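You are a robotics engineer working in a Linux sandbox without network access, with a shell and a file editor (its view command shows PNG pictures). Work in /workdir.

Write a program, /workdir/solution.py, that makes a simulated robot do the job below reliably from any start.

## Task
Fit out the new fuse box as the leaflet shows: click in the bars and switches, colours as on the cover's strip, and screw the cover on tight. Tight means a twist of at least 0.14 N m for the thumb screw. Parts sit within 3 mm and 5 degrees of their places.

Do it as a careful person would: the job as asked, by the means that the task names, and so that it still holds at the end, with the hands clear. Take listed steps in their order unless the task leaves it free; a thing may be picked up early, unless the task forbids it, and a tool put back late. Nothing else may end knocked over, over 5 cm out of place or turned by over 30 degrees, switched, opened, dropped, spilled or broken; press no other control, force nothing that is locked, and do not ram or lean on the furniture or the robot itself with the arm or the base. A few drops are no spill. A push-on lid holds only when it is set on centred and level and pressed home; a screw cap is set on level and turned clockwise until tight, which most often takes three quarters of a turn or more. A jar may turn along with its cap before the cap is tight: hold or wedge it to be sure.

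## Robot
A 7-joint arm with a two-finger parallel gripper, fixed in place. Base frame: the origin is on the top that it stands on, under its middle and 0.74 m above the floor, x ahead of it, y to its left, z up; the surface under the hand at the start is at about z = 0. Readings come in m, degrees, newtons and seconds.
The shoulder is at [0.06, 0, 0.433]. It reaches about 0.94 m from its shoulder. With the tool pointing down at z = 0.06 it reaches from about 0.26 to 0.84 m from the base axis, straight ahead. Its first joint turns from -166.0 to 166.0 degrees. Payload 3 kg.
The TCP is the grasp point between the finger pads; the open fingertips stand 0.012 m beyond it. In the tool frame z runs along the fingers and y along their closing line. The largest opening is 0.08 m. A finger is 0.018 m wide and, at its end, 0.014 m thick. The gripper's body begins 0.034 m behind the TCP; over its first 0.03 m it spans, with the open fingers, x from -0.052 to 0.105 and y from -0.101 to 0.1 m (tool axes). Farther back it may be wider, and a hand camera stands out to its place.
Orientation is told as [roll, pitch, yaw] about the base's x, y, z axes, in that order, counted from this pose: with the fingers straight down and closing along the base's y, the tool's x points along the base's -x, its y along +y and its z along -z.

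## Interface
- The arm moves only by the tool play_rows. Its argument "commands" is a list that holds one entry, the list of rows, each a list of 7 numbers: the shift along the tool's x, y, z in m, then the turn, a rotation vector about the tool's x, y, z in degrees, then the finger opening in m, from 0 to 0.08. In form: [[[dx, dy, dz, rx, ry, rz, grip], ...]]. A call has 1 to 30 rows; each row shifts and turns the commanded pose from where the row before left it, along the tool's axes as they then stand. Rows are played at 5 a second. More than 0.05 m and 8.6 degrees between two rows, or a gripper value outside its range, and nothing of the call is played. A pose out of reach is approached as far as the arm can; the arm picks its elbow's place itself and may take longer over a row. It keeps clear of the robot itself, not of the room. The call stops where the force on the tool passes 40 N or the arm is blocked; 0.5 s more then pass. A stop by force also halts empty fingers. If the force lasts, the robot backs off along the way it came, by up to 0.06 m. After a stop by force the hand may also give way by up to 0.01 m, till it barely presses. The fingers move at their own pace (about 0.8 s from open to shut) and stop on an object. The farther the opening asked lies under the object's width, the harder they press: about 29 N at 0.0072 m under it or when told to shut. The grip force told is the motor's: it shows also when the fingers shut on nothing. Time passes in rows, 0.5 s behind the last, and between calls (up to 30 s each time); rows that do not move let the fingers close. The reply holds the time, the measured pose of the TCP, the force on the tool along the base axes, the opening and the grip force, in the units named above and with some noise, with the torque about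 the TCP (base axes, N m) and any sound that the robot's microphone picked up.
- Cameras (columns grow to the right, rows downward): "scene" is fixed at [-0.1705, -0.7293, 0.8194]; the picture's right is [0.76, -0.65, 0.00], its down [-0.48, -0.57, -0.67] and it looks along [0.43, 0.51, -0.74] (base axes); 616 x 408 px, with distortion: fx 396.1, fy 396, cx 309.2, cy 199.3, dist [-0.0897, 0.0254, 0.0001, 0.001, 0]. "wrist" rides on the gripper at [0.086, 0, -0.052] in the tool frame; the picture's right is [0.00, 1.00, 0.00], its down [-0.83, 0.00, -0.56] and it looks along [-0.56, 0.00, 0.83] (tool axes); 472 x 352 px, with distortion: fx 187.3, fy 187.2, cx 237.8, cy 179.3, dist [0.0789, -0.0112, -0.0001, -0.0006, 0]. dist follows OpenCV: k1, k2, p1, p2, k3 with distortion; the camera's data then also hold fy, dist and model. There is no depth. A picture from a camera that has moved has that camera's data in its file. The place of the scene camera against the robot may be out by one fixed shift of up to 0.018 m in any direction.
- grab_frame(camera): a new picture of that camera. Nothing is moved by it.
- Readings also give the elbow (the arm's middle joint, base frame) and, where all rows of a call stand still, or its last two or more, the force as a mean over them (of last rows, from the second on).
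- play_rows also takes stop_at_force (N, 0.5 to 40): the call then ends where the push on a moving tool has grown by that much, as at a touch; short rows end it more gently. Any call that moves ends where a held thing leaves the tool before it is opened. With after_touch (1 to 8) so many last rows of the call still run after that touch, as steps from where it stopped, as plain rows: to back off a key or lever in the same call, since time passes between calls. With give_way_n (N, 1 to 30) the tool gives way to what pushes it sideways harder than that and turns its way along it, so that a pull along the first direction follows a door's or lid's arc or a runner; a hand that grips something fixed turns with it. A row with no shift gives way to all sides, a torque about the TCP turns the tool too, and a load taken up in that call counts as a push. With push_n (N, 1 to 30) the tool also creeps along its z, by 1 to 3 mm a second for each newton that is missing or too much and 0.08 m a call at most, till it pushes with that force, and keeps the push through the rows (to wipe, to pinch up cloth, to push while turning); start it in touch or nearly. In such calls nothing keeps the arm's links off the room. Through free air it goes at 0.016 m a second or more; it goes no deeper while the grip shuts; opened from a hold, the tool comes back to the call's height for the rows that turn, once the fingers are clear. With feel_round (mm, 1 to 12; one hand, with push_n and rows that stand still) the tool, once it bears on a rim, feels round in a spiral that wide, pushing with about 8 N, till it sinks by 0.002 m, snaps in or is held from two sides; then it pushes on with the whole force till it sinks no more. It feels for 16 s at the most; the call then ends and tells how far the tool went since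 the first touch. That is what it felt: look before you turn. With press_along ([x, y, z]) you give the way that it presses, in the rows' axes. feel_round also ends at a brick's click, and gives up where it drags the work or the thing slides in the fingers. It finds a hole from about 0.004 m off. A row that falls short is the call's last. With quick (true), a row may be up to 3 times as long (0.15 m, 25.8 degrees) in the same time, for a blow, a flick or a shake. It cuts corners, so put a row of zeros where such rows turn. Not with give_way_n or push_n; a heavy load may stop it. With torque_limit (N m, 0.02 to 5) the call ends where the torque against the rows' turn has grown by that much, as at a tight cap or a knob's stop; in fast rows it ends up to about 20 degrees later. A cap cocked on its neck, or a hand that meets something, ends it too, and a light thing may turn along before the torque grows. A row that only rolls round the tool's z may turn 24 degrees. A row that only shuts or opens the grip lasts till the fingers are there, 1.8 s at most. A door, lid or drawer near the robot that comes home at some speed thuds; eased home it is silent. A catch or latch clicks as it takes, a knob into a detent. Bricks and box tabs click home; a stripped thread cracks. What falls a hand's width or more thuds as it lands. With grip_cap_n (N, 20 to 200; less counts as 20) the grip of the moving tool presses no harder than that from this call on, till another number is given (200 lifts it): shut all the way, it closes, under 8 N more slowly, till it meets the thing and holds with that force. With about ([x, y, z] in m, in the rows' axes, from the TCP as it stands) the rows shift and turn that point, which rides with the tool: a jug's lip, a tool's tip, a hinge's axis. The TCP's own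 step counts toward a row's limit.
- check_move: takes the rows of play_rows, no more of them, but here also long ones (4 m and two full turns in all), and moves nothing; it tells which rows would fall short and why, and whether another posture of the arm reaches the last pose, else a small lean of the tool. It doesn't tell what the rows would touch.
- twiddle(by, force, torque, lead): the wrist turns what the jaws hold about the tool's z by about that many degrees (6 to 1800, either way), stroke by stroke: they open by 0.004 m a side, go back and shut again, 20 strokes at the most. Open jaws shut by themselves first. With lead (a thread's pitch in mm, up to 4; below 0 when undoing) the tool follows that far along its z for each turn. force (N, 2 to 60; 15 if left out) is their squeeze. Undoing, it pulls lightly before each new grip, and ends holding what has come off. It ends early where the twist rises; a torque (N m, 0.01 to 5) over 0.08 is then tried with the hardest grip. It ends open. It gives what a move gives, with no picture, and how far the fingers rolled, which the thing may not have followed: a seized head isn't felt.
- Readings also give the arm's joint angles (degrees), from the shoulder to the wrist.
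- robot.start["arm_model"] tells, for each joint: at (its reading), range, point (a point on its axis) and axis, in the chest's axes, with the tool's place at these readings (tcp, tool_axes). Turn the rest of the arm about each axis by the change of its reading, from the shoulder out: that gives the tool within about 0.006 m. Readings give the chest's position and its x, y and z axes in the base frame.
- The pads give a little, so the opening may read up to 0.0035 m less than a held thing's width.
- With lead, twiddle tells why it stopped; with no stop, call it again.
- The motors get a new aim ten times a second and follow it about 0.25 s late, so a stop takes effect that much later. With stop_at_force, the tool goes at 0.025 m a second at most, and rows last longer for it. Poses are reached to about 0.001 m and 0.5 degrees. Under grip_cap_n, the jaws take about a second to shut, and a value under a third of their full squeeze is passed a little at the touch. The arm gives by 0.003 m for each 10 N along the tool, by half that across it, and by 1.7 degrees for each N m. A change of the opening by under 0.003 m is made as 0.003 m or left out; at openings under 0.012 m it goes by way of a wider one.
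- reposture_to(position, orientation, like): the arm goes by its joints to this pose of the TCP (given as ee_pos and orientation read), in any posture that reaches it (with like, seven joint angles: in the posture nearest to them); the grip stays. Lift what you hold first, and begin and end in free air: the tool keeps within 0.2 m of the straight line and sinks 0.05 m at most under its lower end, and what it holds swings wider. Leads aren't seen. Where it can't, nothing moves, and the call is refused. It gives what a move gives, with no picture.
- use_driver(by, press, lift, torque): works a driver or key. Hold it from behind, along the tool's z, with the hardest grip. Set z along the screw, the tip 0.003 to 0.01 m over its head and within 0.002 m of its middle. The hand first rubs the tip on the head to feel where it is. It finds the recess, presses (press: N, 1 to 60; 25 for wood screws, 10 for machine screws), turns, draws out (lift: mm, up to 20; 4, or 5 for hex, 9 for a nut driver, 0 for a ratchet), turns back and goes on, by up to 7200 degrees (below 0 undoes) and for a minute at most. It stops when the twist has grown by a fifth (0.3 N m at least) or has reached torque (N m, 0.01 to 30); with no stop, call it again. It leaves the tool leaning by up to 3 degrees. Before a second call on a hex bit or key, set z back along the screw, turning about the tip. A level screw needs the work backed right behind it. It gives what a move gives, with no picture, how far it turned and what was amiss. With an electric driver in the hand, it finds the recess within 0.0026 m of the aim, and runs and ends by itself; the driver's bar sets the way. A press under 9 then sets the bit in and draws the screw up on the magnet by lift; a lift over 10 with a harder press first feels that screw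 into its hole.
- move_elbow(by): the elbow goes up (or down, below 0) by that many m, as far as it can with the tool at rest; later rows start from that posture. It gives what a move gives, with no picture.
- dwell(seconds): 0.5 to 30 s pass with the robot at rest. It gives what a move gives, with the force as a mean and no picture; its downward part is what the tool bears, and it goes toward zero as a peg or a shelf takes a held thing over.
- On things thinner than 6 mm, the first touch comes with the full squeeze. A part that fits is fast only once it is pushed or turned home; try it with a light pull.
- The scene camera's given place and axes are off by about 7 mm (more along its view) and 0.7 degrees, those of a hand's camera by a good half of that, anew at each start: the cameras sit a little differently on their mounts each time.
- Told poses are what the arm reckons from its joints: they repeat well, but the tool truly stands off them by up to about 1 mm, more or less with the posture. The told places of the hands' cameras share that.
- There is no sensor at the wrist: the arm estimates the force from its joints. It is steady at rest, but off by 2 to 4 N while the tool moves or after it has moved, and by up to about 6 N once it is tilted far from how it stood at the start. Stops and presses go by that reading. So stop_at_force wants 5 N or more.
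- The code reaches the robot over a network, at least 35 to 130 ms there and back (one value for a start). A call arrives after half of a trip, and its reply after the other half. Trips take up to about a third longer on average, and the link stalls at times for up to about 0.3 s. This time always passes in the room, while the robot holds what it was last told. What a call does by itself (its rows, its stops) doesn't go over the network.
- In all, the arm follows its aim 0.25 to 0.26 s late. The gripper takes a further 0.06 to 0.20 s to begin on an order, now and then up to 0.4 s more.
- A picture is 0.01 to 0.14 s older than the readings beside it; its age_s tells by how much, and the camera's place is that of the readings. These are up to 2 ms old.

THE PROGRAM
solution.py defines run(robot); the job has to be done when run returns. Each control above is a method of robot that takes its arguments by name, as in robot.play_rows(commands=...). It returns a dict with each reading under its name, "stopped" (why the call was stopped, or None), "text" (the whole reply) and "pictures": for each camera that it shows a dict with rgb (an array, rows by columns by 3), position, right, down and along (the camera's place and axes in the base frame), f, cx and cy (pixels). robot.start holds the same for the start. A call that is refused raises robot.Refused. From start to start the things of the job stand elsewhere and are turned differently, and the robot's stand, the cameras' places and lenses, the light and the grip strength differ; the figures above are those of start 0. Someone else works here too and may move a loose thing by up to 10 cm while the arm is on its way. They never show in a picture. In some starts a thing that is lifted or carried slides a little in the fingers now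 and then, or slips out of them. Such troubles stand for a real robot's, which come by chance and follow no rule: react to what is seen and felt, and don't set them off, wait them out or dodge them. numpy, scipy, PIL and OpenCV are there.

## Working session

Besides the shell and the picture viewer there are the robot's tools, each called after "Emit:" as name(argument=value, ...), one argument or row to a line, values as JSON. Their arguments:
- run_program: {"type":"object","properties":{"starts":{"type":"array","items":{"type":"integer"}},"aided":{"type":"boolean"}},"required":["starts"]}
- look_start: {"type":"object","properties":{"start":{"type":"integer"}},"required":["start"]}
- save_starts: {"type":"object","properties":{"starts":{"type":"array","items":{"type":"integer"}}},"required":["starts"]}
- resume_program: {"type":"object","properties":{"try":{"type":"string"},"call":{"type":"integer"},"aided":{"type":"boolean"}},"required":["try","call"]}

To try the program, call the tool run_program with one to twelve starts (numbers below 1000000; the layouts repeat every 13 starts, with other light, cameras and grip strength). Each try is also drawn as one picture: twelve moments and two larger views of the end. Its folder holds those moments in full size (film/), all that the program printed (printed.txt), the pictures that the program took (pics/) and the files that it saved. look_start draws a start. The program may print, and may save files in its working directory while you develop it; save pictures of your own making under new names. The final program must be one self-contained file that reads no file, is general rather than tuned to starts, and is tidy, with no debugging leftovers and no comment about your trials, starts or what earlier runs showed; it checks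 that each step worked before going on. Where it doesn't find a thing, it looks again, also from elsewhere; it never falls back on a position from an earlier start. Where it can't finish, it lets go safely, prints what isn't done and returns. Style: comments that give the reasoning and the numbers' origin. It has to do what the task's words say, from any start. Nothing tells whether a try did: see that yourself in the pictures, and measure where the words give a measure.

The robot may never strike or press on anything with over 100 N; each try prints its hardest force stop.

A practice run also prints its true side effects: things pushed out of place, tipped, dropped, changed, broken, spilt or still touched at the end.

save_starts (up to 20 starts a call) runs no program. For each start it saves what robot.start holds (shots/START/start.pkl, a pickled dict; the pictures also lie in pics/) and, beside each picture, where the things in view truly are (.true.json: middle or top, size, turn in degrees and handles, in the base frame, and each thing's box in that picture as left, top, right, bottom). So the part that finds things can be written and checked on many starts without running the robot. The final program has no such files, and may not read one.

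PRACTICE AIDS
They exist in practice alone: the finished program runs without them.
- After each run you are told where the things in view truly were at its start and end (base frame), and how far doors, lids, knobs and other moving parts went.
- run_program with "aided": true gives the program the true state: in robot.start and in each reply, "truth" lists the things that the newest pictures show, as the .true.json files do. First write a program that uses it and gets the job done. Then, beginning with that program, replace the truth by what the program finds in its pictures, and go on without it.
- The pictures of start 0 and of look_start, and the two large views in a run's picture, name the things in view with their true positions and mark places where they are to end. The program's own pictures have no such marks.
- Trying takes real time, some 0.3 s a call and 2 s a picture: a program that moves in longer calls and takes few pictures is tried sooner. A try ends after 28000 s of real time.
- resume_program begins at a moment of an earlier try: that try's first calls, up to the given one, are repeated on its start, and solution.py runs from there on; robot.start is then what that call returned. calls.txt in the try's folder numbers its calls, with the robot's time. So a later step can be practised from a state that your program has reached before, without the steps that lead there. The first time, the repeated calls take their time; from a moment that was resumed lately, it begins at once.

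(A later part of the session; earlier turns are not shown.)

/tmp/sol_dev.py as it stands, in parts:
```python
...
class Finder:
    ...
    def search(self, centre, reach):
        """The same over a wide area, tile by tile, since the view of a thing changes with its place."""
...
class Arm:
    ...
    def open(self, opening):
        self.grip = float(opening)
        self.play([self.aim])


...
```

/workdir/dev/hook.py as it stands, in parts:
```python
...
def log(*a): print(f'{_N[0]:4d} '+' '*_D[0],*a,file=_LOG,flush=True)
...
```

View /workdir/v/a.png

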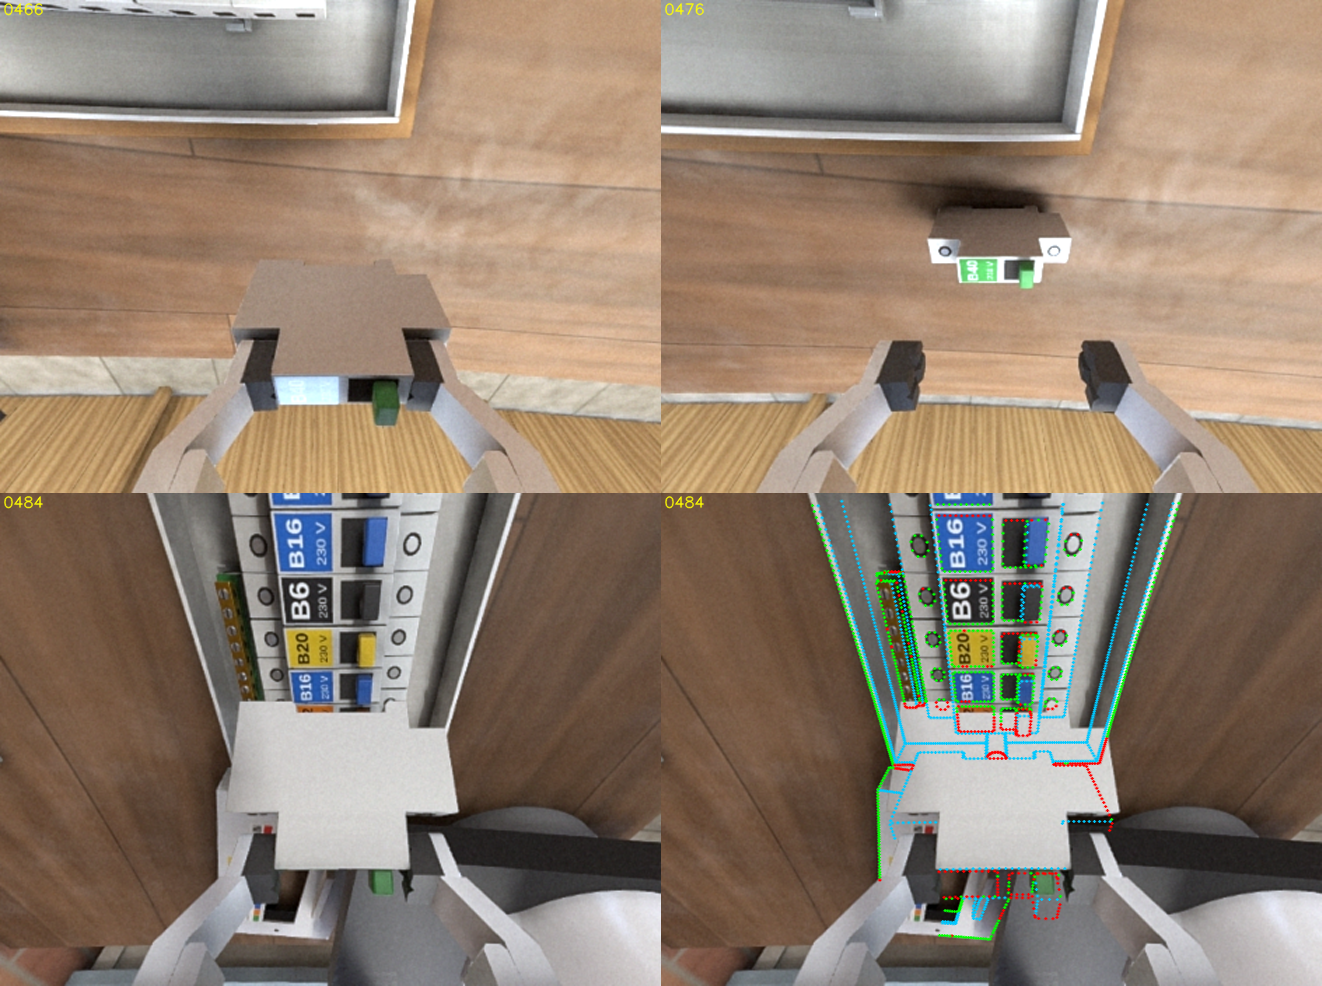

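```bash
cd /workdir; cat > dev/slid.py <<'EOF'
import re,sys,glob
import numpy as np
for f in sorted(glob.glob(f'/workdir/runs/{sys.argv[1]}*/log.txt')):
    out=[];g=None;n=0
    for l in open(f):
        m=re.search(r'^ *(\d+) +grasp (\w+)',l)
        if m: nm=m.group(2)
        m=re.search(r'^ *(\d+) +grip \[([^\]]*)\]',l)
        if m: g=np.array(m.group(2).split(),float)
        m=re.search(r'^ *(\d+) +hold (\[.*\)\]) \[([^\]]*)\]',l)
        if m:
            h=np.array(m.group(3).split(),float);sh=max(s for s,_ in eval(m.group(2)));n+=1
            d=h-g;d[3:]=(d[3:]+90)%180-90
            if abs(d[:3]).max()>2 or abs(d[3:5]).max()>2 or sh<.5: out.append(f'{m.group(1)}:{nm}{d.round(0).astype(int).tolist()}s{sh}')
            g=h
    print(f.split('/')[-2],n,*out)
EOF
python dev/slid.py 025; echo; dev/lg 025_start29 200 | awk '$1>=240 && $1<=320' | grep -v 'refresh box'
```

```text
025_start26 44 328:neutral[0, 0, 1, -6, 0, 0]s0.95 360:earth[1, 0, 0, -7, 0, 0]s0.86 377:earth[1, 0, 0, -9, 0, 1]s0.84 395:earth[0, 0, -3, -7, 0, 0]s0.95 534:breaker[0, 0, 0, 5, 0, 0]s0.9
025_start27 3
025_start28 39 211:breaker[0, 0, 0, -6, 0, 0]s0.92 235:breaker[0, 0, 0, 6, 0, 0]s0.9 255:breaker[-2, -1, 4, 0, 0, 0]s0.83 379:breaker[0, 0, 0, 6, 0, 0]s0.88 402:breaker[0, 0, 0, -6, 0, 0]s0.9 499:breaker[0, 0, 0, -7, 0, 0]s0.87
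025_start29 14
025_start30 37 359:breaker[0, 0, -1, -5, 0, 0]s0.79
025_start31 0
025_start32 31 485:breaker[0, 2, 0, 0, 0, 0]s0.83
025_start33 39 430:breaker[0, 0, 0, 8, 0, 0]s0.75 789:breaker[2, 2, 7, 0, 0, 0]s0.82 805:breaker[1, 0, 8, 0, 0, 0]s0.72
025_start34 37 601:breaker[-1, 0, 0, 5, 0, 0]s0.85
025_start35 49 310:breaker[1, 0, 0, 5, 1, 0]s0.74 333:breaker[0, 0, 0, 8, 0, 0]s0.86 552:breaker[2, 0, 0, 0, 0, 0]s0.79
025_start36 37 461:breaker[-1, 0, -1, 5, 0, 0]s0.95
025_start37 50 119:earth[0, 0, 4, 0, 0, 0]s0.95 148:busbar[-1, 0, -2, 0, 0, 0]s0.7 261:breaker[0, 0, 0, 47, 0, 3]s0.86 301:breaker[0, 0, 4, 0, 0, 0]s0.87 362:breaker[0, -4, 4, 5, -5, 0]s0.82 394:breaker[0, 0, 0, 42, 0, 28]s0.88 415:breaker[0, 0, 2, 6, 0, 0]s0.86 484:breaker[0, 0, 0, 0, 0, 0]s0.42 490:breaker[0, 0, 0, 0, 0, 0]s0.39 496:breaker[0, 0, 0, 0, 0, 0]s0.37 502:breaker[0, 0, 0, 0, 0, 0]s0.38 511:breaker[0, 0, 0, 0, 0, 0]s0.33 569:breaker[1, -1, 4, 0, 0, 0]s0.74 667:cover[0, 0, 0, 4, 0, 0]s0.94 684:cover[0, 0, 3, 0, 0, 0]s0.9 720:cover[-1, -1, 0, 0, 3, 0]s0.65 810:cover[0, 0, 0, 0, 3, 0]s0.84

 240 found box@[350.3 80.3 0 0 0 -85.3]
 240 merit 10 box@[350.3 80.3 0 0 0 -85.3]
 241 place_box
 241 merit 10 box@[350.3 80.3 0 0 0 -85.3]
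 241 === step 3 clock 480.5 cpu 168
 242 fit_bar neutral bar
 242 grasp neutral bar@[499 121.5 0 0 0 -85.7] 
 248 > {'saf': 9} [499.7 120.8 25.2] F [1.2, 0.5, -0.5] w 27.9 
 249 grip [-0.1 0.9 25.3 0 0 -179.8] w 11.1 q [46.0, 46.4, -19.6, 129.4, 67.8, 15.2, -129.6]
 249 bring [60 60 17.5 0 0 0 ] 0 8
 249 untwist
 251 > repostu {'position': [0.46496545706645515, 0.11136866068583702, 0.4], 'orientation': [0.00021935198309458256, 0.00018702799983653714, 94.5968600703077], 'like': [15.376666899949496, -10, 0, 145
 255 hold [(0.98, 89), (0.97, 89), (0.78, 97), (0.94, 84), (0.95, 92), (0.94, 89)] [-0.5 0 25.3 0 0 -179.9]
 257 > {'saf': 9} [415.2 25 51.1] F [-1.3, -1.1, -1.4] w 11.1 
 258 hold [(0.95, 92), (0.95, 92), (0.69, 94), (0.84, 90), (0.82, 96), (0.92, 92)] [-0.5 -0.1 25.4 0 0 -179.9]
 260 push_home [8,18,26]
 261 > {'push_n': 8, 'feel_round': 2} [415.3 24.8 43.6] F [0.7, -1.2, -0.3] w 11.1 STOP it sank and bears again, or is held from two sides orientation: [-0.1, 0.2, 94.7] | ft_torque: [0.01, 0.15, -0.0
 262 > {'push_n': 2} [415.3 24.8 43.6] F [0.1, -1.2, 2.6] w 11.1 
 262 clicked [59.9 60.2 18.2 0.1 -0.2 0 ]
 264 === step 4 clock 517.9 cpu 169
 265 fit_bar earth bar
 265 grasp earth bar@[541.4 166.6 0 0 0 -56.1] 
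 271 > {'saf': 9} [541.5 166.6 22.9] F [1.7, -0.3, -1.4] w 28.1 
 272 grip [0 -0.1 23 -0.3 0.2 -0.1] w 11.1 q [47.3, 49.7, -20.7, 121.3, 55.6, 19.3, 35.0]
 272 bring [-60 60 17.5 0 0 0 ] 0 8
 272 untwist
 274 > repostu {'position': [0.45689073256600204, 0.13739631146148812, 0.4], 'orientation': [-0.1312605943753411, 0.08757588953676848, -55.42050321004249], 'like': [19.0949175117722, -10, 0, 145, 0, 4
 274 TROUBLE the earth bar does not get to its place
 275 put_down earth bar@[517 137.6 0 0 0 -55.4]
 279 hold [(0.98, 88), (0.98, 88), (0.98, 94), (0.9, 87), (0.97, 89), (0.95, 88)] [0.2 0 23 -0.3 0.2 0 ]
 281 > {'saf': 9} [517.1 136.8 23.1] F [1.6, -1.1, 0.8] w 11.1 
 283 fit_bar earth bar
 283 grasp earth bar@[517 137.6 0 0 0 -55.4] 
 289 > {'saf': 9} [516.5 137.1 23.4] F [0.1, -0.2, 0.1] w 28.1 
 290 grip [0.1 0 23.5 0.3 0 0.3] w 11.1 q [16.5, 43.2, 0.1, 132.5, -0.2, 4.1, 71.8]
 290 bring [-60 60 17.5 0 0 0 ] 0 8
 290 TROUBLE the earth bar does not get to its place
 291 put_down earth bar@[516.4 137.1 0 0 0 -55.3]
 295 hold [(0.93, 89), (0.93, 90), (0.7, 100), (0.81, 84), (0.92, 88), (0.91, 88)] [-0.2 0 23.5 0.3 0 0.2]
 297 > {'saf': 9} [516.9 137.8 23.4] F [1.0, -1.6, 1.2] w 11.1 
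 299 fit_bar earth bar
 299 grasp earth bar@[516.4 137.1 0 0 0 -55.3] 
 305 > {'saf': 9} [517 137.7 25.3] F [-0.3, 0.2, 0.2] w 28.1 
 306 grip [0 0.2 25.3 0 -0.2 0.2] w 11.1 q [16.9, 42.9, -0.2, 132.4, -0.4, 4.7, 72.0]
 306 bring [-60 60 17.5 0 0 0 ] 0 8
 306 TROUBLE the earth bar does not get to its place
 307 put_down earth bar@[516.7 137.6 0 0 0 -55 ]
 311 hold [(0.93, 92), (0.95, 92), (0.67, 100), (0.84, 89), (0.95, 91), (0.93, 91)] [0 -0.1 25.3 0 -0.2 0.1]
 313 > {'saf': 9} [516.3 137 25.1] F [2.4, -0.4, -1.0] w 11.1 
 315 fit_bar earth bar
 315 grasp earth bar@[516.7 137.6 0 0 0 -55 ] 
```

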